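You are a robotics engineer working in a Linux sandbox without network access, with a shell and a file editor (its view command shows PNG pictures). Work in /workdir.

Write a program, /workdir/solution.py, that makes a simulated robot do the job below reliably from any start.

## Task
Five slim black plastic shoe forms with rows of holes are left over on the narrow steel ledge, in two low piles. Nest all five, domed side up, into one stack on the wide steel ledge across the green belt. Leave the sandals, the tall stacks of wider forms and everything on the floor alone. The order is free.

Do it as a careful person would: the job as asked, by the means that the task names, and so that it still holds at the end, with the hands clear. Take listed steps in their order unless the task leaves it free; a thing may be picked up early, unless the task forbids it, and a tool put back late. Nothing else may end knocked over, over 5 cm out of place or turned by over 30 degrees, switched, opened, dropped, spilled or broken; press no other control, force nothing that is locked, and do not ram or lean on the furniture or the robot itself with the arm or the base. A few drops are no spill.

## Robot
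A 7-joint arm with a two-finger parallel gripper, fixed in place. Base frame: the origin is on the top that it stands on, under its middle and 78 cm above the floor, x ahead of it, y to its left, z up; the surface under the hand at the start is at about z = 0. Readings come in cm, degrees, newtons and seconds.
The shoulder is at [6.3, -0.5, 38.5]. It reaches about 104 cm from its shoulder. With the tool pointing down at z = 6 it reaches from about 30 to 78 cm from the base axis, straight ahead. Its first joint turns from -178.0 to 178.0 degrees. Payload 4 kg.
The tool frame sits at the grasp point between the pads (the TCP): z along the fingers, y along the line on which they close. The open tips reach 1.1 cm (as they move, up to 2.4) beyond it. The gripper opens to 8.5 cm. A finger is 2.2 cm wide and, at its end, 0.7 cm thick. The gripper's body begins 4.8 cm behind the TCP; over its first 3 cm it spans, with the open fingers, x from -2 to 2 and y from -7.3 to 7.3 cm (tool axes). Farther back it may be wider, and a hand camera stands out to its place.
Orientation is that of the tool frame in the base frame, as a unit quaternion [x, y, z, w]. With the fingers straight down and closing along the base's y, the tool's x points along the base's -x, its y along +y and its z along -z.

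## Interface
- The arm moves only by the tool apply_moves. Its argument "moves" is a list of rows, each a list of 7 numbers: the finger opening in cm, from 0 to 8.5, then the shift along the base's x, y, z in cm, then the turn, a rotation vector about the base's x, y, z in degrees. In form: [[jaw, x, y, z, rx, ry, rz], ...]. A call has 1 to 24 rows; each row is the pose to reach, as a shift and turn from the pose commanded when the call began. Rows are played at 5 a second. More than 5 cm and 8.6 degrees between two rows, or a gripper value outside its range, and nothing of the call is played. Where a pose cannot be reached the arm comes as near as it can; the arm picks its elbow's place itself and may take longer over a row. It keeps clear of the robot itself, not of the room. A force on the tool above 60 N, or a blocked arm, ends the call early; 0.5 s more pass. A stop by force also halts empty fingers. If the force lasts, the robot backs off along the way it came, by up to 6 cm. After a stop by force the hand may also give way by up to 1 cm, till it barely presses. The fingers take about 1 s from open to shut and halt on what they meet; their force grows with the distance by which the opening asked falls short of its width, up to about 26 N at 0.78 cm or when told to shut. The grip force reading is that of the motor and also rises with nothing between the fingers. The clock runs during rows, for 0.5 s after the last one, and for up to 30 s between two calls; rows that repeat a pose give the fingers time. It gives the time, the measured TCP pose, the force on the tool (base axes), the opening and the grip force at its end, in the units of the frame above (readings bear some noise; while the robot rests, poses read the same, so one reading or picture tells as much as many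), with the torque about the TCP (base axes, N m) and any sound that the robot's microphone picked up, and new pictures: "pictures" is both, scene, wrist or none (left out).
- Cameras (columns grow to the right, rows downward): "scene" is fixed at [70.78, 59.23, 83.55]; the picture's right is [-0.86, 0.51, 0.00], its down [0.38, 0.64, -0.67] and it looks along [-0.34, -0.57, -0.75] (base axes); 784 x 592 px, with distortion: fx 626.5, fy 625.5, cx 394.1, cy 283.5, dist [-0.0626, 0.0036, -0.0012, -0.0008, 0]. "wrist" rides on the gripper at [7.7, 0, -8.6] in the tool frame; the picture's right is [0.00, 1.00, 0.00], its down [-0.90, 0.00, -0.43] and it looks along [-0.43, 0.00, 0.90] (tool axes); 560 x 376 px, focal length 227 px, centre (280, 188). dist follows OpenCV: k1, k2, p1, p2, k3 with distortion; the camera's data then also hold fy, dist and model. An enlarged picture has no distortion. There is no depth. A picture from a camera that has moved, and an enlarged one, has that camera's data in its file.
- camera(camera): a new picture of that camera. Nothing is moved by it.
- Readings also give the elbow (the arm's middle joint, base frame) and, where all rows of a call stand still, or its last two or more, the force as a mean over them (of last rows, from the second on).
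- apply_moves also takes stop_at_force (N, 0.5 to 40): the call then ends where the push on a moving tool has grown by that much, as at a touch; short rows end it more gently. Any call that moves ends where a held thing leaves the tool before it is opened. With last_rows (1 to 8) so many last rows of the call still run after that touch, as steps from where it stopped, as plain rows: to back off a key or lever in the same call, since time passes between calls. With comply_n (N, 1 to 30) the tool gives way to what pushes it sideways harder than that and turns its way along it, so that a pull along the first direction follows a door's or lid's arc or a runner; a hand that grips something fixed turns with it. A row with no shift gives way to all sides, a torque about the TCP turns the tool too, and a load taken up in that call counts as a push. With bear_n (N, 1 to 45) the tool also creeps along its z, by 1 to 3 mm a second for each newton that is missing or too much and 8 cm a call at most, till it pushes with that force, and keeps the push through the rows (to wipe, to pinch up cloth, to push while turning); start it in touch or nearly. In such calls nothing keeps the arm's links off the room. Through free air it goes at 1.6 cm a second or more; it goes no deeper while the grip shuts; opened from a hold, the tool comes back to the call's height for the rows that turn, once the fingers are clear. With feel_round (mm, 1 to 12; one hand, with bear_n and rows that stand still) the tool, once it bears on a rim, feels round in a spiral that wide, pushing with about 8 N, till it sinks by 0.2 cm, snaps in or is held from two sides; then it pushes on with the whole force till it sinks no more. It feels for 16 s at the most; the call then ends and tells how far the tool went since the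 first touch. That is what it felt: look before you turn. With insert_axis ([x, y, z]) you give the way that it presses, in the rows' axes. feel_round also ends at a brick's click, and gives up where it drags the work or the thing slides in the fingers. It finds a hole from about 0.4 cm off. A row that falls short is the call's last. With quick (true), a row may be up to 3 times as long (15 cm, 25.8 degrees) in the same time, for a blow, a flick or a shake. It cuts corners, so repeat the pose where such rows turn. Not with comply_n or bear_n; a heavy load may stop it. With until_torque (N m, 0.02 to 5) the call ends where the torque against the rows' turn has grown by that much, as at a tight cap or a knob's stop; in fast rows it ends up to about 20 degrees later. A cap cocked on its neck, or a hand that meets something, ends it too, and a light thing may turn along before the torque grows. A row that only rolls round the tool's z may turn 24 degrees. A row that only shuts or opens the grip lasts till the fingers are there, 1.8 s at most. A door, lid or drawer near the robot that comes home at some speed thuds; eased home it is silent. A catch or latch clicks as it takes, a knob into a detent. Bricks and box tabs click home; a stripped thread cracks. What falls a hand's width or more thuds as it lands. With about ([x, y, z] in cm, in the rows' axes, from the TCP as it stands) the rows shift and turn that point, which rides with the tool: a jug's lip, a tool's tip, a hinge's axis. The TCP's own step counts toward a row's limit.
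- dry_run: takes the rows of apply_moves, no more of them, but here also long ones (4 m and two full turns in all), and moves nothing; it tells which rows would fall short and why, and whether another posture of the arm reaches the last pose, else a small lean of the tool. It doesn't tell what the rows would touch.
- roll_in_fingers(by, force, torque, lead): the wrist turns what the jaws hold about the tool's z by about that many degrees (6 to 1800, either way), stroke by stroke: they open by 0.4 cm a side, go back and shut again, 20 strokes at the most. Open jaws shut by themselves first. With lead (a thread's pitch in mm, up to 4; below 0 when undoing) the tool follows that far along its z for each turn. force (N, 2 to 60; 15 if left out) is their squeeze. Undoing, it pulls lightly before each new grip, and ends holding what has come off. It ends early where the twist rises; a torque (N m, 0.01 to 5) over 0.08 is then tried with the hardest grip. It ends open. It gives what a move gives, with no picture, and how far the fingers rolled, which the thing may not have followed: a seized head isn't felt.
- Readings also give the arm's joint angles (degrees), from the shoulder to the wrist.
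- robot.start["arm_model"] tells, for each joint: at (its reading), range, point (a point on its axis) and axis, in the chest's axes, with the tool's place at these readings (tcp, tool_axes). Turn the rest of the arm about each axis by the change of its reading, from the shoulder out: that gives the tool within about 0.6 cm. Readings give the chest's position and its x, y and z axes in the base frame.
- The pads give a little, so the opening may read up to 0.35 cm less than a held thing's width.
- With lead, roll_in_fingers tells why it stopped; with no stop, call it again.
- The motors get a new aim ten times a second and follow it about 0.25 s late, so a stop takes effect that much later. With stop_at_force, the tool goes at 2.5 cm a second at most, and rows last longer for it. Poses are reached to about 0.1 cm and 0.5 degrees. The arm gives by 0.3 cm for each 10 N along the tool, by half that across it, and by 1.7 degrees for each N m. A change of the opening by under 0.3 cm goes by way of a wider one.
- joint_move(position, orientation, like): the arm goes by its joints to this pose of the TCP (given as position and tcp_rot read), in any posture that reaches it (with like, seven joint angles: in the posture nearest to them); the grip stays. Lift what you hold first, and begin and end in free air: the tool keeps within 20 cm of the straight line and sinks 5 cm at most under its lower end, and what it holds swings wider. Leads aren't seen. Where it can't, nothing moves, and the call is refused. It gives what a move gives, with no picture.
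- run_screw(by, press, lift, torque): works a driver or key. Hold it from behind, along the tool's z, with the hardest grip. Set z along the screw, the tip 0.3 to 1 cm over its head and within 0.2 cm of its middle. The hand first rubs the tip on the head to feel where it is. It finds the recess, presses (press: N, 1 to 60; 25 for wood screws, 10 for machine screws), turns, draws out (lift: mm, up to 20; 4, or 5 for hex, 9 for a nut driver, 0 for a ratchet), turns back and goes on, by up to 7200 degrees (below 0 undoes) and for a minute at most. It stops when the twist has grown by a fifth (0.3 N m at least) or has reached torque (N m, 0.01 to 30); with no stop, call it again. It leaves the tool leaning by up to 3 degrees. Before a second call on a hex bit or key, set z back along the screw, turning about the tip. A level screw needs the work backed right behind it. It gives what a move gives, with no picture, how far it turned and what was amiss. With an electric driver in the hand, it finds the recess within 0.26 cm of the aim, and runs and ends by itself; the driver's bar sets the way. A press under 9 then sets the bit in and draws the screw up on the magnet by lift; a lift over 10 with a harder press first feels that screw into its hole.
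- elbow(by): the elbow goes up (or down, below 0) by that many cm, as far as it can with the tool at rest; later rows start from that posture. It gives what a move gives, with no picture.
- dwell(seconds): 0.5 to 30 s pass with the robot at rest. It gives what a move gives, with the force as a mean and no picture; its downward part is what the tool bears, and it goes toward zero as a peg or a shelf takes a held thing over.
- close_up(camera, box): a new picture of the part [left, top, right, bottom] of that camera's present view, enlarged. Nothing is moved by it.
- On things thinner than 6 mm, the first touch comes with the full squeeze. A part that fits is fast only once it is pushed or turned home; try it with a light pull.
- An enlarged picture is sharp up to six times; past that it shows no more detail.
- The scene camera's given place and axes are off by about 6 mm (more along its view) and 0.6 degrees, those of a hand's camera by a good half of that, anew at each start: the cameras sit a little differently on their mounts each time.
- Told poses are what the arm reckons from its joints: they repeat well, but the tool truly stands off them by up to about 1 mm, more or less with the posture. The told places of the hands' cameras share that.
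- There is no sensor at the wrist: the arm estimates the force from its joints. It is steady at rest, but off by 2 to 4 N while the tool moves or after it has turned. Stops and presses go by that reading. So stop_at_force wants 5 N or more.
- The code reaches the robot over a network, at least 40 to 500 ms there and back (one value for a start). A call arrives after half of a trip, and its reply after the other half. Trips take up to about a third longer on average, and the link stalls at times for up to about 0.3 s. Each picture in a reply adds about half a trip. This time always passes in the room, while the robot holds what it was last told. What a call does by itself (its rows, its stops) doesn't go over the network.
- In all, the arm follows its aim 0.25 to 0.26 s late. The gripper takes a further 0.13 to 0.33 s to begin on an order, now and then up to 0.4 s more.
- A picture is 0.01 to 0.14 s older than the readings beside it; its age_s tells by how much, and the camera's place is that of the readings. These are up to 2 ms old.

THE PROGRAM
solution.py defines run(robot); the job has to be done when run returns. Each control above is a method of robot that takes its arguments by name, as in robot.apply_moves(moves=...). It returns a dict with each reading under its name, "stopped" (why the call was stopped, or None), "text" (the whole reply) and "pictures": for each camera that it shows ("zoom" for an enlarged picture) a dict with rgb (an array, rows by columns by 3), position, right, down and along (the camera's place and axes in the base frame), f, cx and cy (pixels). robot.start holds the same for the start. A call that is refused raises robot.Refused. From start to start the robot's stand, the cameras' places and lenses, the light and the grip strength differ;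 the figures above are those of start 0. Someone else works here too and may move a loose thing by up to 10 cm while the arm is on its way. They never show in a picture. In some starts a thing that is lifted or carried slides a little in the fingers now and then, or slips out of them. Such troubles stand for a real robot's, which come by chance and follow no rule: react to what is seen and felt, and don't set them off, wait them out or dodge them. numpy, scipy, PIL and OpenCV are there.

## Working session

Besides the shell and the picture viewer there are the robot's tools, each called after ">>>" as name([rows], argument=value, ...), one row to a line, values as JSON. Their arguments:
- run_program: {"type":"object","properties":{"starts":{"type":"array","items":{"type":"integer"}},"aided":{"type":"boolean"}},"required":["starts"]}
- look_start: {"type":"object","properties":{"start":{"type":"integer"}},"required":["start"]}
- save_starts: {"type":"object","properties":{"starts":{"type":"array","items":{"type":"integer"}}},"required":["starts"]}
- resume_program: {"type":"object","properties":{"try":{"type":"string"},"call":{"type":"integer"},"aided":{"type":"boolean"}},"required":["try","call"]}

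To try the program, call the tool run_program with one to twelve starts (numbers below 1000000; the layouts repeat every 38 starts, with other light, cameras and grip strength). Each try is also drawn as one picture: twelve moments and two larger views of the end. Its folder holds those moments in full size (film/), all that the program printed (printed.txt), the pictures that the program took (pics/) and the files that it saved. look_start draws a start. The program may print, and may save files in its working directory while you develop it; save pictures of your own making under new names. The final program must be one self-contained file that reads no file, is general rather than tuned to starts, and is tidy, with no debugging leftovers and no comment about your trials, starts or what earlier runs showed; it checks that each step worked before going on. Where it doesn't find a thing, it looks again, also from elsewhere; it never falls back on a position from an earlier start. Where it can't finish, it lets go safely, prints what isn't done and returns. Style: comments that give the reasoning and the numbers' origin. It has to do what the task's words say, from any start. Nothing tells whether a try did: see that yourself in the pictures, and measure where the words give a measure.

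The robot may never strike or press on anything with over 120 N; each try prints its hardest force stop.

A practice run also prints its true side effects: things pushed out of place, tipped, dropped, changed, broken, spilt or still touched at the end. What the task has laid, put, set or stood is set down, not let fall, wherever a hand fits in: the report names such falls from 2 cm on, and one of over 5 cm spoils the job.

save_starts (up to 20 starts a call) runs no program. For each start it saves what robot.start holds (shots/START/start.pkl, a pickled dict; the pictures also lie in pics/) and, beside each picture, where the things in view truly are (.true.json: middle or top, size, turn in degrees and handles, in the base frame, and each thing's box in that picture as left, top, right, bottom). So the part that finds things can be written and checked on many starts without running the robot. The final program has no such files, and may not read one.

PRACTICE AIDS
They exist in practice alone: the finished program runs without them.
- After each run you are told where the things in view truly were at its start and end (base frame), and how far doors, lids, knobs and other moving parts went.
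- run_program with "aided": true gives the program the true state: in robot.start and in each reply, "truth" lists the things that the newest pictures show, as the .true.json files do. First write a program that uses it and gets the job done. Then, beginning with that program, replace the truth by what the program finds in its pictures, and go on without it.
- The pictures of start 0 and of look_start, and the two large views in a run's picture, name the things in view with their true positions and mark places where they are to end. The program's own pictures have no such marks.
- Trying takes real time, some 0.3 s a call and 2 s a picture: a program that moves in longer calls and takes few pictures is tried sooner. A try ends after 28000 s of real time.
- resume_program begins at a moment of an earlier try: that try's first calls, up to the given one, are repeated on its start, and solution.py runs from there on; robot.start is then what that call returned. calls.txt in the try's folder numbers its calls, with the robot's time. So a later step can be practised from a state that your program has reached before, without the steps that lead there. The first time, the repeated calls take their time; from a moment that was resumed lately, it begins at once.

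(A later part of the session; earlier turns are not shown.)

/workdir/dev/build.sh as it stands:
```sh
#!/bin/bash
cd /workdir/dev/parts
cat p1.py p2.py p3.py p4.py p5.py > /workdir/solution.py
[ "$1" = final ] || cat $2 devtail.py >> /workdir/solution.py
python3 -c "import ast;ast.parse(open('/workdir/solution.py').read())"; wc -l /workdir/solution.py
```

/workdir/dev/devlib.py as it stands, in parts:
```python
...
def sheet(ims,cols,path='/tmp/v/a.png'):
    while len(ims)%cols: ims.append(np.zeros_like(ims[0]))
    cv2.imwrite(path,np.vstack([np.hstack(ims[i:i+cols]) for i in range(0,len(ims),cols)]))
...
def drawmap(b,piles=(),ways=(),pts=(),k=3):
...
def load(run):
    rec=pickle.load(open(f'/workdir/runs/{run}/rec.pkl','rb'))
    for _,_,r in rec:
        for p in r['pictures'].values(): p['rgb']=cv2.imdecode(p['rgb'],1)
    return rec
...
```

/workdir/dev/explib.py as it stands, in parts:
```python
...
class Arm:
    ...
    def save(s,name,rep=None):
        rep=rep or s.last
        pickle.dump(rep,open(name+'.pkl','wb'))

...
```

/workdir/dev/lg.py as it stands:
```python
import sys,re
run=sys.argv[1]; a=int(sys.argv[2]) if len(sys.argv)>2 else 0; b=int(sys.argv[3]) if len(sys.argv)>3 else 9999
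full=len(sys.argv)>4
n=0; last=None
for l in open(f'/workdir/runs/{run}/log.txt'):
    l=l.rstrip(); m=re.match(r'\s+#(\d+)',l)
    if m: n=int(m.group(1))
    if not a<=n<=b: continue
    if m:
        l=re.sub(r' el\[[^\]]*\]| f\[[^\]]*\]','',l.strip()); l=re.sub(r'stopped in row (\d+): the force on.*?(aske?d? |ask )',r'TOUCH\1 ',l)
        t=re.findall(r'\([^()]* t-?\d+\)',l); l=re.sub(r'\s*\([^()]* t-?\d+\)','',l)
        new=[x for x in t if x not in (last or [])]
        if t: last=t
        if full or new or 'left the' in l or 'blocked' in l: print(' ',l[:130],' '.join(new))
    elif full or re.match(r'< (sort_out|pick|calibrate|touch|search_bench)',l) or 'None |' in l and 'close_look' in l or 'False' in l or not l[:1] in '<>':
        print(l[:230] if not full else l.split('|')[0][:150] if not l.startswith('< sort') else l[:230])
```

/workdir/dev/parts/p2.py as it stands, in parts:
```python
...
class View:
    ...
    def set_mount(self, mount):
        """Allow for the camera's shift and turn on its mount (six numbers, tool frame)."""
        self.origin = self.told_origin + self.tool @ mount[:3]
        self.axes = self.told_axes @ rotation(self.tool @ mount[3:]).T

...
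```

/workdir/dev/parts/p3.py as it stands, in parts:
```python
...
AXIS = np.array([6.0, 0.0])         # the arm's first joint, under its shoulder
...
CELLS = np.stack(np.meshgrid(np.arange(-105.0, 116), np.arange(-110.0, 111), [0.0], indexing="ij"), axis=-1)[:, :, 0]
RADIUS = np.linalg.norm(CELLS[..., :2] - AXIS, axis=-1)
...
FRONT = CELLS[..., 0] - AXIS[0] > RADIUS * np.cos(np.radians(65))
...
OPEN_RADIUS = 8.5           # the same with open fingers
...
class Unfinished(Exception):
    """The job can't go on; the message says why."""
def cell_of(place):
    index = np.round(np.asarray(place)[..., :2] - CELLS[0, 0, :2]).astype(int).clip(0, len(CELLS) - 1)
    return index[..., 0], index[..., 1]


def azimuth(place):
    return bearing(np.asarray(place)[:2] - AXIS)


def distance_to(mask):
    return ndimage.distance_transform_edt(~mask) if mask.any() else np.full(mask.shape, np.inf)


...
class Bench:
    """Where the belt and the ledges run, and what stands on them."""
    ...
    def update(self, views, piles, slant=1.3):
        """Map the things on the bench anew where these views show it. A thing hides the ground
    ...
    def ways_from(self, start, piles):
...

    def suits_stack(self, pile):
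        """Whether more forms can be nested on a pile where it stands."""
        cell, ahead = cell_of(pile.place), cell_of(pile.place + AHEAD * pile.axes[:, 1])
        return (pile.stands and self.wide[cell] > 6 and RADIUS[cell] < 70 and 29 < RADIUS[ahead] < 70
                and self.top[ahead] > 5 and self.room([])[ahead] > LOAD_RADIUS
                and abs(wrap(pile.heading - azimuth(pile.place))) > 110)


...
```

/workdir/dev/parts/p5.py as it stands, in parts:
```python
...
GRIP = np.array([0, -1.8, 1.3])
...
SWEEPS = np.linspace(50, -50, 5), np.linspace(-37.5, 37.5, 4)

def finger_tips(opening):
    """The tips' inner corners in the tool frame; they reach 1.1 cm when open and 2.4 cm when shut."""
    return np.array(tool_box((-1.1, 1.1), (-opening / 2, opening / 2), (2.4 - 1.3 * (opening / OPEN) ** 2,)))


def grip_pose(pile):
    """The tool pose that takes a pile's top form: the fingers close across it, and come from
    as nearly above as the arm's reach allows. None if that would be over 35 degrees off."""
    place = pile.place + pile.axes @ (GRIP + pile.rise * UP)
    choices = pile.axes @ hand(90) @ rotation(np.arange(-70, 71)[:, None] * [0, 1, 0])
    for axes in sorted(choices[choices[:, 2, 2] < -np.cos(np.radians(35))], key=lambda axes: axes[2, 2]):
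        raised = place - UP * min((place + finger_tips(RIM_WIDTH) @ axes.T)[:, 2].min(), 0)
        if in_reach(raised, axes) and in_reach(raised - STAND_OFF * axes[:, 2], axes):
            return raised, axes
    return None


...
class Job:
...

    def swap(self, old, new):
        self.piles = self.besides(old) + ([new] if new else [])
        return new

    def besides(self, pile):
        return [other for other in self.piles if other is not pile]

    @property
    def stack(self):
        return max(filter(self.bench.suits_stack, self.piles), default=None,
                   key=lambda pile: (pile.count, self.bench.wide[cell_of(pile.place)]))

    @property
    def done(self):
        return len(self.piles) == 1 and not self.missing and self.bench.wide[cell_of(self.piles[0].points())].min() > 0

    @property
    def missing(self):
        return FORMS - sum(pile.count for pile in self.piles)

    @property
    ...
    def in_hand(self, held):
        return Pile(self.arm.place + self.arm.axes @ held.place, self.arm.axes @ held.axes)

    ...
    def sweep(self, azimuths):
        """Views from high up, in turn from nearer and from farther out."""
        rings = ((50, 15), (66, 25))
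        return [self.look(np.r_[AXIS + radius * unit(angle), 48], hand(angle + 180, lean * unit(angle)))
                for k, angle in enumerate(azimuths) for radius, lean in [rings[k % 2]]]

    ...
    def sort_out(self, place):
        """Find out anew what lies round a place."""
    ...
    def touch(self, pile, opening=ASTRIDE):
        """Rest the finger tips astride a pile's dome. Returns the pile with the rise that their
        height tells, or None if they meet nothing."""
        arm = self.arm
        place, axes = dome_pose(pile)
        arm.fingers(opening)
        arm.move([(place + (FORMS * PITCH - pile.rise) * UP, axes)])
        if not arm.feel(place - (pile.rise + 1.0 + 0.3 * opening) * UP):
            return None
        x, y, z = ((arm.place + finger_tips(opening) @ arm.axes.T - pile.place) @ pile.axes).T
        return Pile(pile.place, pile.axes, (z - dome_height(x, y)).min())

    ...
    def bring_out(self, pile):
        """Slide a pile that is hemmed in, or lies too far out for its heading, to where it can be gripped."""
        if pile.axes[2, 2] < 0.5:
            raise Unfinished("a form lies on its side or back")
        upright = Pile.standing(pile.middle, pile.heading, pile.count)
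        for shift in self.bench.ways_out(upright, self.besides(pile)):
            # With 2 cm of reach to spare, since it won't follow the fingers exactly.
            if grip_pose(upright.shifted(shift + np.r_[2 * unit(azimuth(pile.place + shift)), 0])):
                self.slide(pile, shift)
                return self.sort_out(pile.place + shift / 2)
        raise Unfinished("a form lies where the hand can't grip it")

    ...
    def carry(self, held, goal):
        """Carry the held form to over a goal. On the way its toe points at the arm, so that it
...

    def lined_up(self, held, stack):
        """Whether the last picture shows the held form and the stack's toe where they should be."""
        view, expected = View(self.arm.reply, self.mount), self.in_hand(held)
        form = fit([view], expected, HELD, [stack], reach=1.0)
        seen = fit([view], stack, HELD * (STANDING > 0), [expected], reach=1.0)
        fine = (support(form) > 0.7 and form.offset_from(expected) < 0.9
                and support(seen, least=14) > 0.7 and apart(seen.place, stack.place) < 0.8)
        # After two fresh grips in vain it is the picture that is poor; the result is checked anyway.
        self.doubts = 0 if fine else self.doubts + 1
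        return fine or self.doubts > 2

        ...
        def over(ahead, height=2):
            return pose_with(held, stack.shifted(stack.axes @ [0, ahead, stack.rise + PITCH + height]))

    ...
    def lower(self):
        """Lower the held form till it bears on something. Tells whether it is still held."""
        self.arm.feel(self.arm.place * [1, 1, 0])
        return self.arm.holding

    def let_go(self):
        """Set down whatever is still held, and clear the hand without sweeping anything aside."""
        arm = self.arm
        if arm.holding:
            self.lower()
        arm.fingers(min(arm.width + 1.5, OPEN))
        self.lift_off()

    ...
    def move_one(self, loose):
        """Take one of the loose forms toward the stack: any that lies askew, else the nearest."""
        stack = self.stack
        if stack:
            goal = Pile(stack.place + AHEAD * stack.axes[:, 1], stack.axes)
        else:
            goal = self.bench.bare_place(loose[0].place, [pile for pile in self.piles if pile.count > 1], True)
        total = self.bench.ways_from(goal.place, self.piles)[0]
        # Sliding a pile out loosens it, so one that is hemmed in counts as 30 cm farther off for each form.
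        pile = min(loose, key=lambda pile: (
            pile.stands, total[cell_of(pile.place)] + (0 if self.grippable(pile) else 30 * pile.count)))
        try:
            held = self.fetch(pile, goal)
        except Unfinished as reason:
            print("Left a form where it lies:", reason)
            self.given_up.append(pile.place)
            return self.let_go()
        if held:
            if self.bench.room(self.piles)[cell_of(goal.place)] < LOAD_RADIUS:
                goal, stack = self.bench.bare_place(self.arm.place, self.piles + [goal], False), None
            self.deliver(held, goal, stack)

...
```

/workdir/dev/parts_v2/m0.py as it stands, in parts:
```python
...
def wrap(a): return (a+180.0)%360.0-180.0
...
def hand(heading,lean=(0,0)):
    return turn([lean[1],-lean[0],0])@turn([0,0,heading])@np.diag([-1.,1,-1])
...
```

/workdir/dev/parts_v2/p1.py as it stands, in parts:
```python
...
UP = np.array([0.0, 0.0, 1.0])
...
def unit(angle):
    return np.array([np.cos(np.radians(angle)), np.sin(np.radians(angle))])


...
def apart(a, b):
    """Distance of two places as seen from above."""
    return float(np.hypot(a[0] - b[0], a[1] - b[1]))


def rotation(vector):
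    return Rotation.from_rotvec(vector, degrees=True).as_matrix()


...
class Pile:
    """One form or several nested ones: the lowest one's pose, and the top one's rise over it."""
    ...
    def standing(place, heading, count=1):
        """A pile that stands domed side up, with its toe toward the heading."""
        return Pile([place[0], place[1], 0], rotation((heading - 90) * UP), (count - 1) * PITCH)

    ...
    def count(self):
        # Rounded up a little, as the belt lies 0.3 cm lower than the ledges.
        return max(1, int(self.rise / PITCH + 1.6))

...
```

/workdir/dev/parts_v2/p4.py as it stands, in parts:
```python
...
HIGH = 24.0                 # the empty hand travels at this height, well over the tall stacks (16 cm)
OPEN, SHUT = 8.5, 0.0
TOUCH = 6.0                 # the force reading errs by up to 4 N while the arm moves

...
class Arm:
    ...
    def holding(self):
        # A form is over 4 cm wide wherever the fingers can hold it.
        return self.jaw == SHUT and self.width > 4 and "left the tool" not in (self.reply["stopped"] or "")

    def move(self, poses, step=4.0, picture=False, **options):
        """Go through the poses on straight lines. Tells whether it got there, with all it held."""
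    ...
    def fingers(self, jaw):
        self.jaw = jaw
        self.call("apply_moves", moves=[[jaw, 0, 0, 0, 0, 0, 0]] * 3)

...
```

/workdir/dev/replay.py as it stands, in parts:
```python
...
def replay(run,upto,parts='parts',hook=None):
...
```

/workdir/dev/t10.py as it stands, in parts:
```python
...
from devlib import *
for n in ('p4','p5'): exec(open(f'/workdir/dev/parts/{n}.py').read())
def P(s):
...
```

```bash
cd /workdir; python3 dev/lg.py 019_start31 88 125 f | cut -c1-260; python3 - <<'E'
import pickle,re,numpy as np
R=pickle.load(open('runs/019_start31/rec.pkl','rb'))
for i in (107,108,109):
    n,k,r=R[i]; print(i+1,{a:b for a,b in k.items() if a!='moves'}, r['position'], r['tcp_rot'], r['joint angles'], r['elbow']); print(np.round(k['moves'],1))
for i in range(108,90,-1):
    if R[i][2].get('truth'):
        for t in R[i][2]['truth']: print(i+1,t['name'],t['centre'],t['yaw'],t['tilt'])
        break
E
```

```text
  #88 apply3 t265.6 p[64.81, -9.99, 11.41] w8.53 J7 24 PIC (65.2,-10.1,2.3 y83 t0) (65.2,-10.1,2.9 y83 t0) (42.6,40.5,2.3 y-147 t0) (56.6,57.4,3.0 y-88 t0) (56.6,57.4,2.3 y-88 t0)
< close_look P(65.2,-10.1,0.0 h173 t0 n2.00 s1.00) 
> touch [P(65.2,-10.1,0.0 h173 t0 n2.00 s1.00)]
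  #89 apply3 t268.1 p[64.87, -10.06, 11.43] w2.48 J7 25 
  #90 apply1 t269.1 p[65.16, -10.01, 8.9] w2.48 J7 26 
  #91 apply17 t272.2 p[65.23, -10.07, 6.44] w2.48 J7 26 stopped in row 12: the force on the tool changed by as much as was ask 
< touch P(65.2,-10.1,0.0 h173 t0 n2.00 s0.00) 
  #92 apply2 t273.3 p[65.14, -10.03, 11.4] w2.48 J7 24 
  #93 apply3 t276.0 p[65.16, -10.05, 11.37] w8.53 J7 24 
> close_look [P(65.2,-10.1,0.0 h173 t0 n2.00 s0.00) arr]
  #94 apply2 t277.1 p[65.16, -10.05, 11.37] w8.53 J7 24 PIC (65.4,-10.1,2.3 y83 t0) (65.3,-10.1,2.9 y83 t0)
< close_look P(65.3,-10.0,0.0 h173 t0 n2.00 s1.00) 
< count_by_touch P(65.3,-10.0,0.0 h173 t0 n2.00 s1.00) 
< deliver None 
< move_one None 
> move_one [[P(56.6,57.3,0.0 h2 t0 n2.00 s0.96) P(42.6,40.5,0.0 h-57 t0 n1.00 s0.00)]]
> fetch [P(42.6,40.5,0.0 h-57 t0 n1.00 s0.00) P(49.9,-8.2,0.0 h173 t0 n1.00 s0.00)]
  #95 apply16 t281.2 p[38.46, 4.87, 35.99] w8.53 J7 -14 PIC 
  #96 apply14 t284.8 p[40.4, 38.05, 35.91] w8.53 J7 6 PIC 
> count_by_touch [P(42.6,40.5,0.0 h-57 t0 n1.00 s0.00)]
> close_look [P(42.6,40.5,0.0 h-57 t0 n1.00 s0.00) arr]
  #97 apply18 t289.2 p[42.67, 40.5, 10.8] w8.53 J7 72 PIC 
< close_look P(42.6,40.4,0.0 h-57 t0 n1.00 s1.00) 
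> touch [P(42.6,40.4,0.0 h-57 t0 n1.00 s1.00)]
  #98 apply3 t291.7 p[42.68, 40.51, 10.84] w2.52 J7 72 
  #99 apply1 t292.7 p[42.62, 40.38, 8.85] w2.52 J7 72 
  #100 apply16 t296.0 p[42.62, 40.43, 5.8] w2.56 J7 72 stopped in row 13: the force on the tool changed by as much as was ask 
< touch P(42.6,40.4,0.0 h-57 t0 n0.95 s0.00) 
  #101 apply2 t297.1 p[42.61, 40.39, 10.77] w2.52 J7 72 
  #102 apply3 t299.5 p[42.64, 40.4, 10.81] w8.53 J7 72 
> close_look [P(42.6,40.4,0.0 h-57 t0 n1.00 s0.00) arr]
  #103 apply2 t300.6 p[42.62, 40.44, 10.8] w8.53 J7 72 PIC 
< close_look P(42.6,40.4,0.0 h-57 t0 n1.00 s1.00) 
< count_by_touch P(42.6,40.4,0.0 h-57 t0 n1.00 s1.00) 
> pick [P(42.6,40.4,0.0 h-57 t0 n1.00 s1.00)]
  #104 apply1 t301.7 p[41.66, 41.83, 10.89] w8.53 J7 70 
  #105 apply19 t306.2 p[41.64, 42.05, 1.41] w8.53 J7 69 
  #106 apply10 t308.4 p[41.62, 42.01, 1.03] w8.53 J7 69 stopped in row 7: the force on the tool changed by as much as was aske 
  #107 apply1 t309.3 p[41.65, 42.06, 1.38] w8.53 J7 69 
  #108 apply3 t311.2 p[41.62, 42.05, 1.54] w7.28 J7 69 
< pick P(-1.9,-0.0,1.5 h-180 t180 n1.00 s0.00) 
< fetch P(-1.9,-0.0,1.5 h-180 t180 n1.00 s0.00) 
> deliver [P(-1.9,-0.0,1.5 h-180 t180 n1.00 s0.00) P(49.9,-8.2,0.0 h173 t0 n1.00 s0.00) P(65.3,-10.0,0.0 h173 t0 n2.00 s1.00)]
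> carry [P(-1.9,-0.0,1.5 h-180 t180 n1.00 s0.00) P(49.9,-8.2,0.0 h173 t0 n1.00 s0.00)]
  #109 apply22 t315.2 p[34.67, 25.0, 5.67] w0.00 J7 29 stopped in row 17: the force on the tool passed its limit at 60 N (the 
< carry False 
> let_go []
  #110 apply3 t316.9 p[34.53, 25.09, 5.62] w1.48 J7 29 
  #111 apply2 t318.0 p[34.47, 24.85, 10.62] w1.48 J7 28 
  #112 apply3 t320.3 p[34.47, 24.86, 10.58] w8.53 J7 28 
< let_go None 
> sort_out [[34.5, 24.9, 10.6]]
  #113 apply21 t325.2 p[41.69, 16.61, 21.98] w8.53 J7 -32 PIC (36.6,26.9,2.3 y154 t0)
  #114 apply17 t329.4 p[34.8, 25.17, 23.22] w8.53 J7 16 PIC 
  #115 apply17 t333.6 p[27.21, 33.13, 21.98] w8.53 J7 55 PIC 
< sort_out None | [P(56.6,57.3,0.0 h2 t0 n2.00 s0.96) P(65.3,-10.0,0.0 h173 t0 n2.00 s1.00) P(36.6,26.8,0.0 h-115 t0 n1.00 s0.99)]
< deliver None 
< move_one None 
> move_one [[P(56.6,57.3,0.0 h2 t0 n2.00 s0.96) P(36.6,26.8,0.0 h-115 t0 n1.00 s0.99)]]
> fetch [P(36.6,26.8,0.0 h-115 t0 n1.00 s0.99) P(49.9,-8.2,0.0 h173 t0 n1.00 s0.00)]
  #116 apply21 t339.1 p[38.46, 4.98, 35.9] w8.53 J7 -22 PIC 
  #117 apply9 t341.8 p[34.11, 24.67, 35.92] w8.53 J7 -6 PIC 
> count_by_touch [P(36.6,26.8,0.0 h-115 t0 n1.00 s0.99)]
> close_look [P(36.6,26.8,0.0 h-115 t0 n1.00 s0.99) arr]
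  #118 apply11 t344.9 p[36.63, 26.78, 10.78] w8.53 J7 47 PIC 
< close_look P(36.5,26.8,0.0 h-115 t0 n1.00 s1.00) 
> touch [P(36.5,26.8,0.0 h-115 t0 n1.00 s1.00)]
  #119 apply3 t347.1 p[36.64, 26.8, 10.81] w2.56 J7 47 
  #120 apply1 t348.1 p[36.45, 26.87, 8.88] w2.56 J7 47 
  #121 apply17 t351.4 p[36.52, 26.8, 5.82] w2.56 J7 48 stopped in row 13: the force on the tool changed by as much as was ask 
< touch P(36.5,26.8,0.0 h-115 t0 n0.96 s0.00) 
  #122 apply2 t352.5 p[36.47, 26.84, 10.79] w2.56 J7 45 
  #123 apply3 t354.8 p[36.48, 26.86, 10.75] w8.53 J7 45 
> close_look [P(36.5,26.8,0.0 h-115 t0 n1.00 s0.00) arr]
  #124 apply2 t356.0 p[36.59, 26.8, 10.88] w8.53 J7 45 PIC 
< close_look P(36.6,26.8,0.0 h-116 t0 n1.00 s0.99) 
< count_by_touch P(36.6,26.8,0.0 h-116 t0 n1.00 s0.99) 
> pick [P(36.6,26.8,0.0 h-116 t0 n1.00 s0.99)]
  #125 apply1 t357.1 p[37.29, 28.48, 10.92] w8.53 J7 44 
108 {} [41.62, 42.05, 1.54] [0.477, 0.879, 0.0, -0.001] [47.5, 62.1, -3.6, 83.0, 5.4, 35.0, 69.4] [31.49, 27.09, 58.2]
[[0. 0. 0. 0. 0. 0. 0.]
 [0. 0. 0. 0. 0. 0. 0.]
 [0. 0. 0. 0. 0. 0. 0.]]
109 {} [34.67, 25.0, 5.67] [0.909, 0.417, 0.016, -0.011] [43.1, 46.5, 3.9, 122.0, -20.8, 10.1, 29.4] [28.72, 20.5, 67.39]
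[[   0.     0.     0.     2.5    0.     0.     0. ]
 [   0.    -0.5   -1.8    2.5   -0.     0.    -6.9]
 [   0.    -1.3   -3.2    2.5   -0.    -0.   -13.4]
 [   0.    -2.5   -4.6    2.5   -0.    -0.   -19.5]
 [   0.    -3.6   -6.     2.5    0.     0.   -25.5]
 [   0.    -4.8   -7.3    2.5    0.    -0.   -31.6]
 [   0.    -5.9   -8.8    2.5   -0.    -0.   -37.7]
 [   0.    -6.8  -10.4    2.5    0.    -0.   -44.3]
 [   0.    -7.4  -12.3    2.5    0.     0.   -51.3]
 [   0.    -7.6  -13.2    2.5    0.    -0.   -55.1]
 [   0.    -7.7  -14.2    2.5    0.    -0.   -58.8]
 [   0.    -7.6  -15.3    2.5    0.    -0.   -63. ]
 [   0.    -7.5  -16.3    2.5   -0.    -0.   -67.1]
 [   0.    -7.4  -17.4    2.5   -0.    -0.   -71.3]
 [   0.    -7.3  -18.4    2.5   -0.    -0.   -75.6]
 [   0.    -7.2  -19.5    2.5    0.    -0.   -79.9]
 [   0.    -7.1  -20.6    2.5   -0.    -0.   -84.3]
 [   0.    -6.8  -22.7    2.5    0.    -0.   -89. ]
 [   0.    -6.2  -24.6    2.5   -0.    -0.   -92.2]
 [   0.    -5.3  -26.5    2.5    0.     0.   -95.7]
 [   0.    -4.3  -28.3    2.5    0.     0.   -99.2]
 [   0.    -3.1  -30.     2.5   -0.     0.  -102.5]]
110 {} [34.53, 25.09, 5.62] [0.908, 0.418, 0.016, -0.01] [43.4, 46.6, 3.9, 122.1, -20.9, 9.9, 29.2] [28.61, 20.59, 67.41]
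[[1.5 0.  0.  0.  0.  0.  0. ]
 [1.5 0.  0.  0.  0.  0.  0. ]
 [1.5 0.  0.  0.  0.  0.  0. ]]
109 slim shoe form [65.4, -10.1, 2.3] 83.0 0
109 slim shoe form [65.3, -10.1, 2.9] 83.0 0
109 slim shoe form [36.6, 26.9, 2.3] 154.0 0
109 slim shoe form [56.6, 57.4, 3.0] -88.0 0
109 slim shoe form [56.6, 57.4, 2.3] -88.0 0
109 sandal [51.3, 18.4, 3.5] -152.0 0Traceback (most recent call last):
  File "<stdin>", line 7, in <module>
KeyError: 'yaw'
```

```bash
cd /workdir; python3 - <<'E'
import pickle,glob,numpy as np
W=[];L=[]
for d in sorted(glob.glob('runs/01[5-9]_*')):
    try: R=pickle.load(open(d+'/rec.pkl','rb'))
    except Exception as e: continue
    prev=None
    for i,(n,k,r) in enumerate(R):
        if n!='apply_moves': continue
        w=r['gripper_width']; s=r.get('stopped') or ''
        if k['moves'][0][0]==0 and prev is not None and prev[0]==0 and prev[1]>4:
            if 'left the' in s: L.append((round(w,1),round(r['position'][2],1)))
            elif prev[1]-w>0.15: W.append((prev[1],w))
        prev=(k['moves'][0][0],w if 'left the' not in s else 0)
print('slid',sorted(W,key=lambda x:x[1])); print('lost',sorted(L))
E
python3 - <<'E'
import pickle
s=pickle.load(open('/workdir/shots/0/start.pkl','rb')); 
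for j in s['arm_model']['joints'] if 'joints' in s['arm_model'] else s['arm_model']: print(j)
E
```

```text
slid [(4.47, 0.0), (7.28, 0.0), (5.04, 4.24), (5.48, 4.47), (4.89, 4.68), (7.15, 4.89), (5.15, 4.93), (7.28, 5.0), (5.64, 5.04), (6.76, 5.15), (7.29, 5.31), (6.24, 5.33), (5.61, 5.39), (7.32, 5.4), (7.32, 5.49), (7.33, 5.59), (5.84, 5.6), (7.28, 5.61), (7.32, 5.61), (7.33, 5.61), (7.13, 5.63), (7.13, 5.63), (6.24, 5.64), (7.43, 5.71), (7.32, 5.72), (6.76, 5.76), (7.32, 5.84), (7.44, 5.92), (6.66, 5.95), (7.28, 6.21), (7.33, 6.24), (7.32, 6.24), (7.33, 6.28), (6.64, 6.4), (7.25, 6.45), (7.28, 6.53), (7.33, 6.64), (7.3, 6.66), (7.39, 6.72), (7.17, 6.72), (7.28, 6.76), (7.32, 6.76), (7.25, 6.8), (7.32, 6.91), (7.43, 6.99), (7.43, 6.99), (7.45, 7.0), (7.39, 7.01), (7.33, 7.07), (7.44, 7.08), (7.45, 7.08), (7.42, 7.1), (7.4, 7.12), (7.39, 7.13), (7.33, 7.15), (7.4, 7.16), (7.39, 7.16), (7.42, 7.17), (7.39, 7.19), (7.39, 7.2), (7.43, 7.2), (7.45, 7.2), (7.43, 7.25), (7.44, 7.25), (7.44, 7.28)]
lost [(0.0, 3.6), (0.0, 3.7), (0.0, 3.7), (0.0, 3.8), (0.0, 3.8), (0.0, 3.9), (0.0, 3.9), (0.0, 3.9), (0.0, 3.9), (0.0, 4.1), (0.0, 5.4), (0.0, 5.4), (0.0, 5.4), (0.0, 5.5), (0.0, 5.8), (0.0, 6.0), (0.0, 6.1), (0.0, 6.2), (0.0, 6.5), (0.0, 6.7), (0.0, 6.7), (0.0, 6.9), (0.1, 3.9), (0.3, 4.3), (0.3, 5.9), (0.5, 3.8), (0.8, 3.9), (0.8, 6.9), (0.9, 7.8), (1.0, 4.6), (1.1, 6.9), (1.4, 5.9), (1.5, 3.8), (1.8, 6.2), (2.2, 5.8), (3.1, 5.9), (3.2, 5.1), (3.5, 5.7), (3.5, 7.2), (3.8, 10.2), (4.0, 6.6), (4.1, 5.1), (4.4, 5.3), (4.4, 6.0), (4.6, 10.2), (5.2, 4.6), (5.3, 4.2), (5.5, 4.1), (5.5, 4.4), (5.6, 3.7), (5.6, 4.0), (5.6, 4.2), (5.6, 4.3), (5.7, 3.9), (5.7, 4.0), (5.7, 4.0), (5.7, 4.0), (5.7, 4.1), (5.7, 4.8), (5.8, 3.6), (5.9, 4.2), (6.2, 4.2)]
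at
range
point
axis
slides
tcp
tool_axes
```

```bash
cd /workdir; ls runs/019_start30/film; python3 - <<'E'
from PIL import Image
import glob
f=sorted(glob.glob('/workdir/runs/019_start30/film/*'))
ims=[Image.open(x) for x in f]
print([i.size for i in ims][:3])
a=ims[5].crop((540,180,784,420)).resize((732,720),Image.LANCZOS); b=ims[11].crop((540,180,784,420)).resize((732,720),Image.LANCZOS)
o=Image.new('RGB',(1464,720)); o.paste(a,(0,0)); o.paste(b,(732,0)); o.save('/tmp/v/hand.png')
E
```

```text
00_0s.png
01_32s.png
02_73s.png
03_97s.png
04_128s.png
05_166s.png
06_209s.png
07_263s.png
08_330s.png
09_416s.png
10_524s.png
11_645s.png
[(640, 400), (640, 400), (640, 400)]
```

```bash
cd /workdir; cp -r dev/parts dev/parts_v3; python3 - <<'E'
import pickle
s=pickle.load(open('/workdir/shots/0/start.pkl','rb')); print(s['arm_model']['range'])
import re
def sub(f,a,b,n=1):
    p='/workdir/dev/parts/'+f; t=open(p).read(); assert t.count(a)>=1,(f,a); assert n==0 or t.count(a)==n,(f,a,t.count(a)); open(p,'w').write(t.replace(a,b))
# fingers close only so far
sub('p4.py','OPEN, SHUT = 8.5, 0.0\n','''OPEN = 8.5
# The grip is at its full force 0.8 cm short of a thing's width. Shutting no farther than this
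# keeps the tips from coming down on the dome of a form that has just slipped out.
SHUT = 5.0
''')
sub('p4.py','''        # A form is over 4 cm wide wherever the fingers can hold it.
        return self.jaw == SHUT and self.width > 4 and "left''','''        return self.jaw == SHUT and self.width > SHUT + 0.2 and "left''')
sub('p1.py','''    @property
    def heading(self):''','''    @property
    def on_back(self):
        return self.axes[2, 2] < -0.5

    @property
    def heading(self):''')
sub('p5.py','''def finger_tips(''','''# On its back a form lies on its ridge, which slopes by 11 degrees, and its rim's middle is 3.4 cm up.
ON_BACK = Pile(3.4 * UP, rotation([-11, 0, 0]) @ rotation([0, 180, 0]))
TOE = 7.8                   # from the grip to the tip of the toe
# To turn a form over, the hand leans first with the camera under it, which leaves that 2 cm
# over the bench, and then the other way. That is 105 degrees; the form's tipping point is at 96.
LEANS = 45, -60


def stand_in(form):
    """The upright form that would stand where one lies on its back."""
    axes = form.axes @ ON_BACK.axes.T
    return Pile(form.place - axes @ ON_BACK.place, axes)


def finger_tips(''')
sub('p5.py','''    place = pile.place + pile.axes @ (GRIP + pile.rise * UP)
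    choices = pile.axes @ hand(90)''','''    # On a form that lies on its back there is room to take the rim deeper between the pads.
    place = pile.place + pile.axes @ (GRIP * [1, 1, 0] if pile.on_back else GRIP + pile.rise * UP)
    choices = (stand_in(pile) if pile.on_back else pile).axes @ hand(90)''')
sub('p5.py','''    def lined_up(''','''    def turn_over(self, held):
        """Carry a form that is held on its back to a bare place. There grip it anew from behind, swing
        it over its toe, and lay it down on its rim: with the toe on the bench it pivots between the pads."""
        arm = self.arm
        goal = self.bench.turning_place(arm.place, self.piles)
        ahead = goal.axes[:, 1]

        def leaning(angle, grip):
            # The rim lies near the tips, so that the form's rear passes the gripper's body.
            axes = hand(goal.heading, angle * ahead[:2])
            return grip - 0.5 * axes[:, 2], axes

        if not (self.carry(stand_in(held), goal) and self.lower()):
            return
        form = self.in_hand(held)
        grip = form.place + form.axes @ (GRIP * [1, 1, 0])
        arm.fingers(OPEN)
        if not arm.move([leaning(LEANS[0], grip)], stop_at_force=2 * TOUCH):
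            return
        arm.fingers(SHUT)
        grip = grip * [1, 1, 0] + (TOE + 1.5) * UP
        if self.rim_held and arm.move([leaning(lean, grip) for lean in LEANS]) and self.lower():
            grip = arm.place + 0.5 * arm.axes[:, 2]
            toe = grip * [1, 1, 0] - np.sqrt(max(TOE ** 2 - grip[2] ** 2, 0)) * ahead
            arc = [toe + np.sqrt(TOE ** 2 - z ** 2) * ahead + z * UP for z in np.linspace(min(grip[2], TOE), 2, 10)]
            arm.move([leaning(LEANS[1], point) for point in arc], stop_at_force=20)

    def lined_up(''')
sub('p5.py','''        if held:
            if self.bench.room''','''        if held and pile.on_back:
            self.turn_over(held)
            place = self.arm.place
            self.let_go()
            self.sort_out(place)
        elif held:
            if self.bench.room''')
sub('p3.py','''    def suits_stack(''','''    def turning_place(self, start, piles):
        """A bare place and a heading for turning a form over. The hand leans out low beyond both its
        ends, with the wrist about 25 cm off, and the form comes to stand 8 cm farther back."""
        total = self.ways_from(start, piles)[0]
        room = np.minimum(self.room(piles), distance_to(self.busy | ~self.seen & (self.top > 0)))
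        options = []
        for heading in range(0, 360, 15):
            behind, middle, ahead, *wrists = (
                cell_of(CELLS[..., :2] + length * unit(heading)) for length in (-11, 0, 12, -24, 26))
            good = (self.top > 7) & (self.top[behind] > 7) & (RADIUS > 34) & (RADIUS < 75)
            good &= np.all([room[cell] > OPEN_RADIUS + 0.5 for cell in (behind, middle, ahead)], axis=0)
            good &= np.all([FRONT[cell] & (RADIUS[cell] > 30) & (RADIUS[cell] < 68) for cell in wrists], axis=0)
            good &= (distance_to(self.tall)[wrists[1]] > 8) & (RADIUS[wrists[1]] < RADIUS[wrists[0]] + 15)
            cost = np.where(good, total - 4 * room[behind].clip(0, 15), np.inf)
            options.append((cost.min(), heading, CELLS[np.unravel_index(np.argmin(cost), cost.shape)]))
        cost, heading, place = min(options)
        if np.isinf(cost):
            raise Unfinished("there is no room to turn a form over")
        return Pile.standing(place, heading)

    def suits_stack(''')
E
cat dev/t9.py; cat dev/replay.py
```

```text
[[-175.0, 175.0], [-126.0, 126.0], [-175.0, 175.0], [2.0, 145.0], [-175.0, 175.0], [-117.0, 117.0], [-175.0, 175.0]]
import sys; sys.path.insert(0,'dev')
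from devlib import *
from replay import replay
ims=[]; at=[int(a) for a in sys.argv[3:]]
def hook(ns,job,rb):
    f=ns['Bench'].update
    def g(self,*a,**k):
        f(self,*a,**k)
        if at and rb.n>=at[0]: at.pop(0); ims.append(drawmap(self,job.piles)); print(rb.n)
    ns['Bench'].update=g
replay(sys.argv[1],at[-1]+30,sys.argv[2],hook); sheet(ims,2)
"""replay.py RUN CALL [parts_dir]: rebuild the Job's state from recorded replies, up to a call."""
import sys,pickle,glob,re
import numpy as np, cv2
def replay(run,upto,parts='parts',hook=None):
    ns={}
    for n in ('p1','p2','p3','p4','p5'): exec(open(f'/workdir/dev/{parts}/{n}.py').read(),ns)
    rec=pickle.load(open(f'/workdir/runs/{run}/rec.pkl','rb'))
    class Stop(BaseException): pass
    class R:
        Refused=type('Refused',(Exception,),{})
        n=0
        def __getattr__(s,name):
            def call(**k):
                if s.n>=min(upto,len(rec)): raise Stop
                nm,kk,r=rec[s.n]; s.n+=1
                if nm!=name or ('moves' in k and (len(k['moves'])!=len(kk['moves']) or abs(np.subtract(k['moves'],kk['moves'])).max()>0.3)): print('DIVERGED at',s.n); raise Stop
                r=dict(r); r['pictures']={c:dict(p,rgb=cv2.imdecode(p['rgb'],1)) for c,p in r['pictures'].items()}
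                return r
            return call
    R.start=pickle.load(open(f'/workdir/runs/{run}/start.pkl','rb')) if glob.glob(f'/workdir/runs/{run}/start.pkl') else pickle.load(open('/workdir/shots/%s/start.pkl'%run.split('start')[1],'rb'))
    rb=R(); job=ns['Job'](rb)
    if hook: hook(ns,job,rb)
    try: job.work()
    except Stop: pass
    return ns,job
```

```bash
cd /workdir; python3 - <<'E'
def sub(f,a,b,n=1):
    p='/workdir/dev/parts/'+f; t=open(p).read(); assert t.count(a)==n,(f,a,t.count(a)); open(p,'w').write(t.replace(a,b))
t=open('/workdir/dev/parts/p3.py').read()
a=t.index('    def turning_place'); b=t.index('    def suits_stack')
t=t[:a]+'''    def turning_place(self, start, piles):
        """A bare place and a heading for turning a form over. The hand leans out low beyond both
        its ends, with the wrist about 25 cm off; at the toe's end it can't lean away from the arm."""
        room = np.minimum(self.room(piles), distance_to(self.busy | (~self.seen & (self.top > 0))))
        total = self.ways_from(start, piles)[0] - 4 * room.clip(0, 15) - 4 * self.top.clip(0, 15)
        options = []
        for heading in range(0, 360, 15):
            *low, rear, toe = (cell_of(CELLS[..., :2] + ahead * unit(heading)) for ahead in (-9, 2, 13, -24, 28))
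            good = (self.top > 8) & (RADIUS > 34) & (RADIUS < 75) & (RADIUS[toe] < RADIUS[rear] + 15)
            good &= np.all([room[cell] > OPEN_RADIUS for cell in low], axis=0) & (distance_to(self.tall)[toe] > 8)
            good &= np.all([FRONT[cell] & (RADIUS[cell] > 30) & (RADIUS[cell] < 69) for cell in (rear, toe)], axis=0)
            cost = np.where(good, total, np.inf)
            options.append((cost.min(), heading, CELLS.reshape(-1, 3)[np.argmin(cost)]))
        cost, heading, place = min(options)
        if np.isinf(cost):
            raise Unfinished("there is no room to turn a form over")
        return Pile.standing(place, heading)

'''+t[b:]
open('/workdir/dev/parts/p3.py','w').write(t)
E
grep -n "def drawmap" -A14 dev/devlib.py; grep -n "def sheet" -A8 dev/devlib.py
cat > dev/mkstate.py <<'E'
import sys,pickle; sys.path.insert(0,'/workdir/dev')
from replay import replay
run=sys.argv[1]
ns,job=replay(run,int(sys.argv[2]),sys.argv[3])
pickle.dump((job.bench.__dict__,job.mount,[(p.place,p.axes,p.rise) for p in job.piles]),open(f'/tmp/state_{run}.pkl','wb'))
print(run,[(p.place.round(1),p.count) for p in job.piles])
E
(python3 dev/mkstate.py 019_start30 160 parts_v3 & python3 dev/mkstate.py 019_start31 100 parts_v3; wait;  python3 dev/mkstate.py 019_start32 100 parts_v3)
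```

```text
22:def drawmap(b,piles=(),ways=(),pts=(),k=3):
23-    im=np.zeros(RADIUS.shape+(3,),'u1')+30
24-    im[b.top>0]=(170,170,170); im[b.wide>0]=(210,210,210); im[b.belt>0]=(90,130,90); im[~b.seen]//=2
25-    im[b.busy]=(0,200,230); im[b.sandals]=(255,120,0); im[b.tall]=(0,0,160)
26-    for p in piles: im[footprint(p)]=(0,0,0)
27-    im=cv2.resize(im,None,fx=k,fy=k,interpolation=cv2.INTER_NEAREST)
28-    px=lambda q:(int((q[1]+110.5)*k),int((q[0]+105.5)*k))
29-    for w in ways:
30-        for q in w: cv2.circle(im,px(q),1,(0,255,0) if q[2]<LOW+.1 else (255,0,255),-1)
31-    for q in pts: cv2.circle(im,px(q),4,(0,0,255),-1)
32-    return im[::-1,::-1][:135*k,15*k:-15*k].copy()
33-def load(run):
34-    rec=pickle.load(open(f'/workdir/runs/{run}/rec.pkl','rb'))
35-    for _,_,r in rec:
36-        for p in r['pictures'].values(): p['rgb']=cv2.imdecode(p['rgb'],1)
13:def sheet(ims,cols,path='/tmp/v/a.png'):
14-    while len(ims)%cols: ims.append(np.zeros_like(ims[0]))
15-    cv2.imwrite(path,np.vstack([np.hstack(ims[i:i+cols]) for i in range(0,len(ims),cols)]))
16-def slim(r): return [t for t in r['truth'] if t['name'].startswith('slim')]
17-def err(p,r):
18-    T=[t for t in slim(r) if apart(t['centre'],p.place)<5]
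19-    if not T: return 'none'
20-    c=np.mean([t['centre'] for t in T],0); d=p.axes.T@(p.place-c)
21-    return 'dx %.2f dy %.2f dyaw %.1f n %.2f sup %.2f'%(d[0],d[1],wrap(p.heading-90-T[0]['yaw']),p.rise/PITCH+1,support(p))
019_start31 [(array([56.6, 57.3,  0. ]), 2), (array([ 65.3, -10. ,   0. ]), 2), (array([42.6, 40.4,  0. ]), 1)]
Left a form where it lies: a form lies on its side or back
019_start30 [(array([43.5, 46.5,  0. ]), 3), (array([ 60.1, -18.7,   0. ]), 1), (array([59. , -9. ,  3.4]), 1)]
019_start32 [(array([ 63.7, -14.9,   0. ]), 2), (array([77.6,  1.9,  0. ]), 1), (array([44.6, 45.9,  0. ]), 2)]
```

```bash
cd /workdir; head -12 dev/devlib.py; cat > dev/t11.py <<'E'
import sys,pickle; sys.path.insert(0,'dev')
from devlib import *
ims=[]
for run in ('019_start30','019_start31','019_start32'):
    d,m,P=pickle.load(open(f'/tmp/state_{run}.pkl','rb'))
    b=Bench.__new__(Bench); b.__dict__=d; P=[Pile(*p) for p in P if p[1][2,2]>0]
    ways=[];pts=[]
    for s in ([60,-9,0],[80,25,0],[40,10,0],[45,45,0]):
        try:
            g=b.turning_place(np.array(s,float),P); print(run,s,g.place,g.heading,wrap(g.heading-azimuth(g.place)))
            ways.append([g.place+a*g.axes[:,1] for a in range(-16,28)]); pts+=[g.place]
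        except Unfinished as e: print(e)
    ims.append(drawmap(b,P,ways,pts))
sheet(ims,2)
E
dev/build.sh final; python3 dev/t11.py
```

```text
import pickle,time
for n in ('p1','p2','p3'):
    try: exec(open(f'/workdir/dev/parts/{n}.py').read())
    except FileNotFoundError: pass
np.set_printoptions(precision=2,suppress=True,linewidth=170)
def draw(view,piles,scale=1,gamma=0.6):
    im=(255*(view.rgb[...,::-1]/255.)**gamma).astype(np.uint8).copy()
    im[view.clear==0]=(im[view.clear==0]*0.7+[60,0,0]).astype('u1')
    im=cv2.resize(im,None,fx=scale,fy=scale,interpolation=cv2.INTER_CUBIC)
    for p in piles:
        h=cv2.convexHull(view.project(p.points())[0]); cv2.polylines(im,[np.int32(((h+.5)*scale-.5)*16)],True,(0,0,255),1,cv2.LINE_AA,4)
    return im
1233 /workdir/solution.py
there is no room to turn a form over
there is no room to turn a form over
there is no room to turn a form over
there is no room to turn a form over
019_start31 [60, -9, 0] [ 50. -20.   0.] 90.0 114.44395478041656
019_start31 [80, 25, 0] [45.  2.  0.] 120.00000000000001 117.06432655357884
019_start31 [40, 10, 0] [40. 10.  0.] 120.00000000000001 103.61045966596521
019_start31 [45, 45, 0] [33. 22.  0.] -75.0 -114.17365797044422
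there is no room to turn a form over
there is no room to turn a form over
there is no room to turn a form over
there is no room to turn a form over
```

View /tmp/v/a.png

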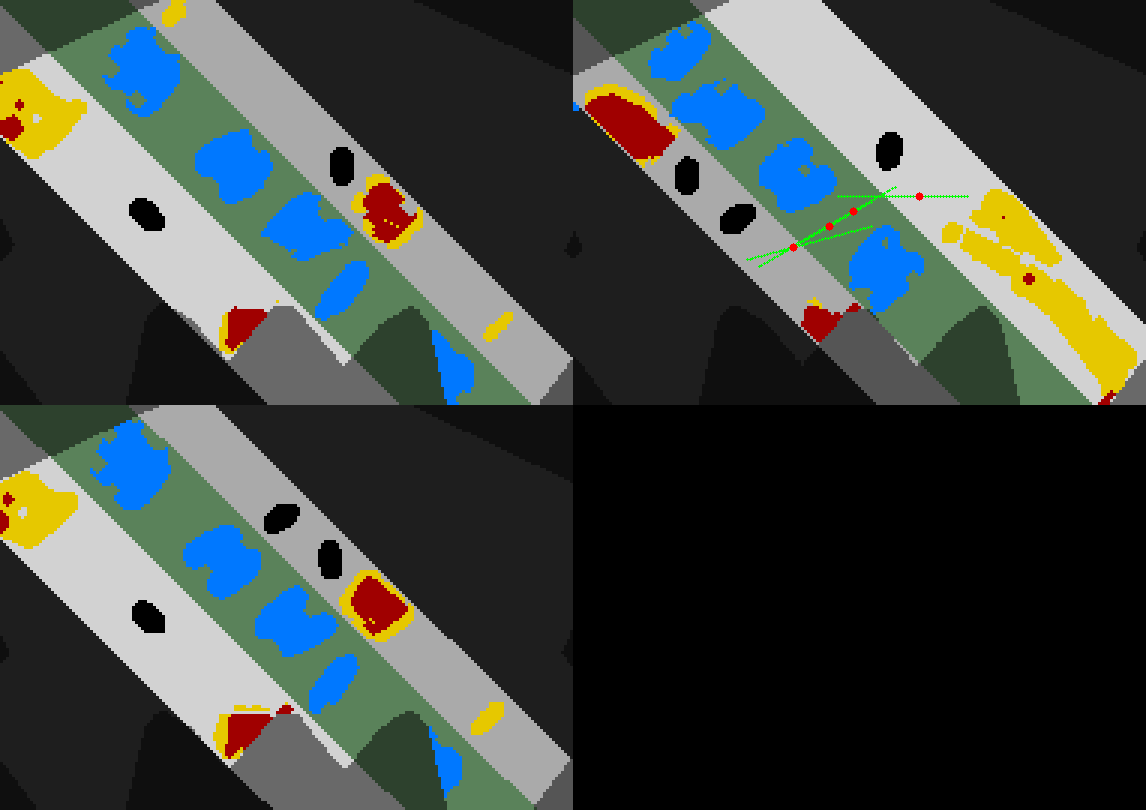

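```bash
cd /workdir; python3 - <<'E'
def sub(f,a,b,n=1):
    p='/workdir/dev/parts/'+f; t=open(p).read(); assert t.count(a)==n,(f,a,t.count(a)); open(p,'w').write(t.replace(a,b))
sub('p3.py','''        options = []
        for heading in range(0, 360, 15):
            *low''','''        for_wrist = (FRONT | (self.top < 0)) & (CELLS[..., 0] > AXIS[0]) & (RADIUS > 30) & (RADIUS < 69)
        for_wrist &= distance_to(self.tall) > 8
        options = []
        for heading in range(0, 360, 15):
            *low''')
sub('p3.py''','''axis=0) & (distance_to(self.tall)[toe] > 8)
            good &= np.all([FRONT[cell] & (RADIUS[cell] > 30) & (RADIUS[cell] < 69) for cell in (rear, toe)], axis=0)
''','''axis=0) & for_wrist[rear] & for_wrist[toe]
''')
E
python3 dev/t11.py
```

```text
019_start30 [60, -9, 0] [35. 27.  0.] 120.00000000000001 77.04540848888723
019_start30 [80, 25, 0] [35. 27.  0.] 120.00000000000001 77.04540848888723
019_start30 [40, 10, 0] [33. 23.  0.] 135.0 94.57392125990089
019_start30 [45, 45, 0] [35. 27.  0.] 120.00000000000001 77.04540848888723
019_start31 [60, -9, 0] [ 50. -20.   0.] 90.0 114.44395478041656
019_start31 [80, 25, 0] [45.  2.  0.] 120.00000000000001 117.06432655357884
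019_start31 [40, 10, 0] [40. 10.  0.] 120.00000000000001 103.61045966596521
019_start31 [45, 45, 0] [31. 24.  0.] 120.00000000000001 76.16913932790743
019_start32 [60, -9, 0] [36. 25.  0.] 135.0 95.19442890773485
019_start32 [80, 25, 0] [36. 26.  0.] 135.0 94.08561677997488
019_start32 [40, 10, 0] [33. 24.  0.] 149.99999999999997 108.36646066342973
019_start32 [45, 45, 0] [36. 26.  0.] 135.0 94.08561677997488
```

View /tmp/v/a.png

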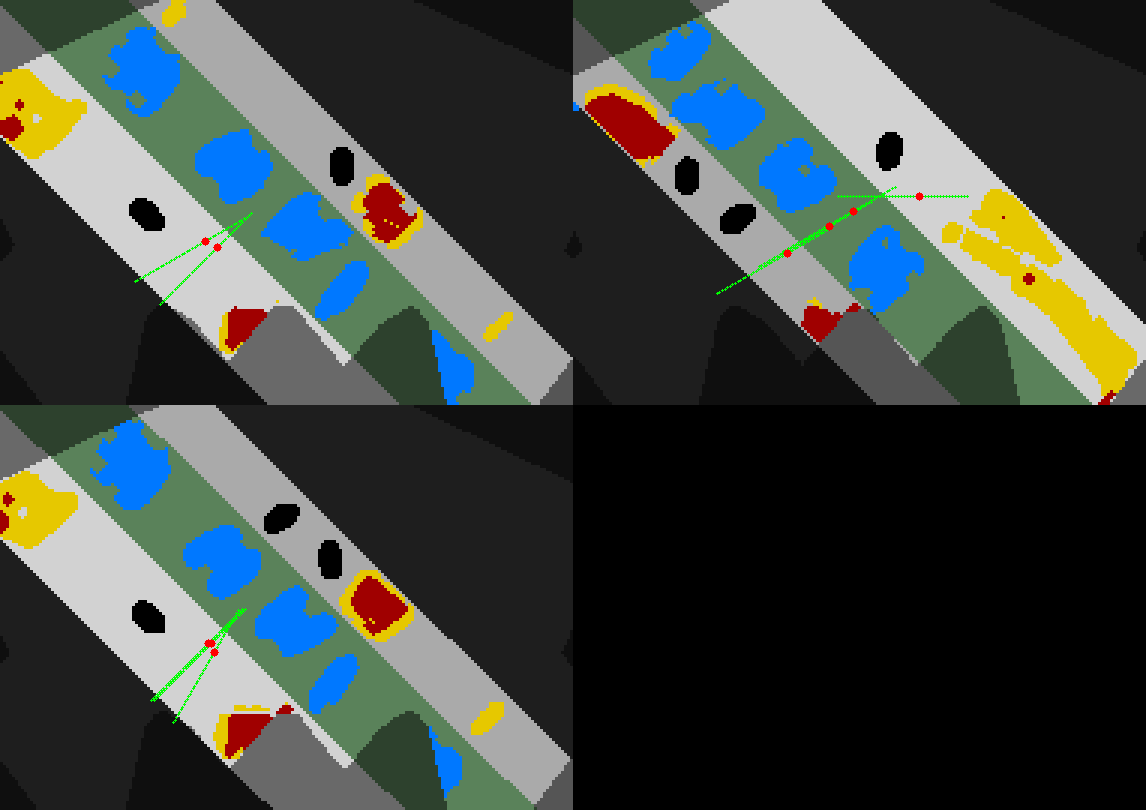

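```bash
cd /workdir; python3 - <<'E'
def sub(f,a,b,n=1):
    p='/workdir/dev/parts/'+f; t=open(p).read(); assert t.count(a)==n,(f,a,t.count(a)); open(p,'w').write(t.replace(a,b))
sub('p5.py','''        if pile.axes[2, 2] < 0.5:
            raise Unfinished("a form lies on its side or back")
''','')
sub('p5.py','(pile.rise + 1.0 + 0.3 * opening)','(pile.rise + 1.3 + 0.3 * opening)')
E
cat > dev/parts/x2.py <<'E'

def _survey(self):
    views = self.sweep(SWEEPS[0]); self.bench = Bench(views)
    T = sorted({tuple(t['centre']): t for t in self.arm.reply['truth'] if t['name'].startswith('slim')}.values(), key=lambda t: t['tilt'])
    for t in T:
        if all(apart(t['centre'], p.place) > 5 for p in self.piles): self.sort_out(np.array(t['centre']) * [1, 1, 0])
    for view in views: view.set_mount(self.mount)
    self.bench.update(views, self.piles)
Job.survey = _survey
E
dev/build.sh dev x2.py
```

```text
1283 /workdir/solution.py
```

>>> resume_program(try="019_start30", call=252, aided=true)

```text
start 30: the program ran to its end; ended at 941 s after 107 calls; force stops 0; side effects: none; picture: runs/020_start30/film.png
truly, at the start (base frame, cm): slim shoe form middle [74.1, -1.7, 3.6], turned 33.0 degrees; wide steel ledge top [5.3, 8.8, 0.0], turned 45.0 degrees; slim shoe form middle [74.1, -1.7, 2.9], turned 33.0 degrees; slim shoe form middle [74.0, -1.7, 2.3], turned 33.0 degrees; slim shoe form middle [60.1, -18.5, 3.0], turned 92.0 degrees; slim shoe form middle [60.0, -18.5, 2.3], turned 92.0 degrees; sandal strap middle [54.7, 14.1, 5.7], turned to -0.0 degrees (shut 0.0, open 125.0); sandal strap middle [64.6, 22.4, 5.7], turned to -0.0 degrees (shut 0.0, open 125.0); sandal middle [56.3, 12.9, 3.5], turned 43.0 degrees; sandal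 middle [65.3, 20.5, 3.5], turned 28.0 degrees; sandal strap middle [42.0, -1.4, 5.7], turned to -0.0 degrees (shut 0.0, open 125.0); sandal middle [43.5, -2.6, 3.5], turned 43.0 degrees; sandal strap middle [35.3, -9.6, 5.7], turned to -0.0 degrees (shut 0.0, open 125.0)
truly, at the end (base frame, cm): slim shoe form middle [43.9, 47.1, 2.3], turned 137.0 degrees; wide steel ledge top [5.3, 8.8, 0.0], turned 45.0 degrees; slim shoe form middle [43.7, 46.9, 2.9], turned 137.0 degrees; slim shoe form middle [43.7, 46.9, 3.5], turned 137.0 degrees; slim shoe form middle [43.8, 46.9, 4.7], turned 137.0 degrees; slim shoe form middle [43.8, 46.9, 4.1], turned 137.0 degrees; sandal strap middle [64.6, 22.4, 5.7], turned to -0.0 degrees (shut 0.0, open 125.0); sandal strap middle [54.7, 14.1, 5.7], turned to -0.0 degrees (shut 0.0, open 125.0); sandal middle [65.3, 20.5, 3.5], turned 28.0 degrees; sandal middle [56.3, 12.9, 3.5], turned 43.0 degrees; sandal strap middle [84.4, 44.1, 5.7], turned to -0.0 degrees (shut 0.0, open 125.0)
truly, parts that move: sandal strap turns from 0 (shut) to 125 (open) degrees: -0 at the start, -0 to -0 on the way, -0 at the end; sandal strap turns from 0 (shut) to 125 (open) degrees: -0 at the start, -0 to -0 on the way, -0 at the end; sandal strap turns from 0 (shut) to 125 (open) degrees: -0 at the start, -0 to -0 on the way, -0 at the end; sandal strap turns from 0 (shut) to 125 (open) degrees: -0 at the start, -0 to -0 on the way, -0 at the end; sandal strap turns from 0 (shut) to 125 (open) degrees: -0 at the start, -0 to -0 on the way, -0 at the end; sandal strap turns from 0 (shut) to 125 (open) degrees: -0 at the start, -0 to -0 on the way, -0 at the end; sandal strap turns from 0 (shut) to 125 (open) degrees: -0 at the start, -0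 to -0 on the way, -0 at the end
Done: five forms are nested on the wide ledge.
calls 107 {'sort_out': 5, 'slide': 1, 'pick': 3, 'let_go': 3} lost 0
```

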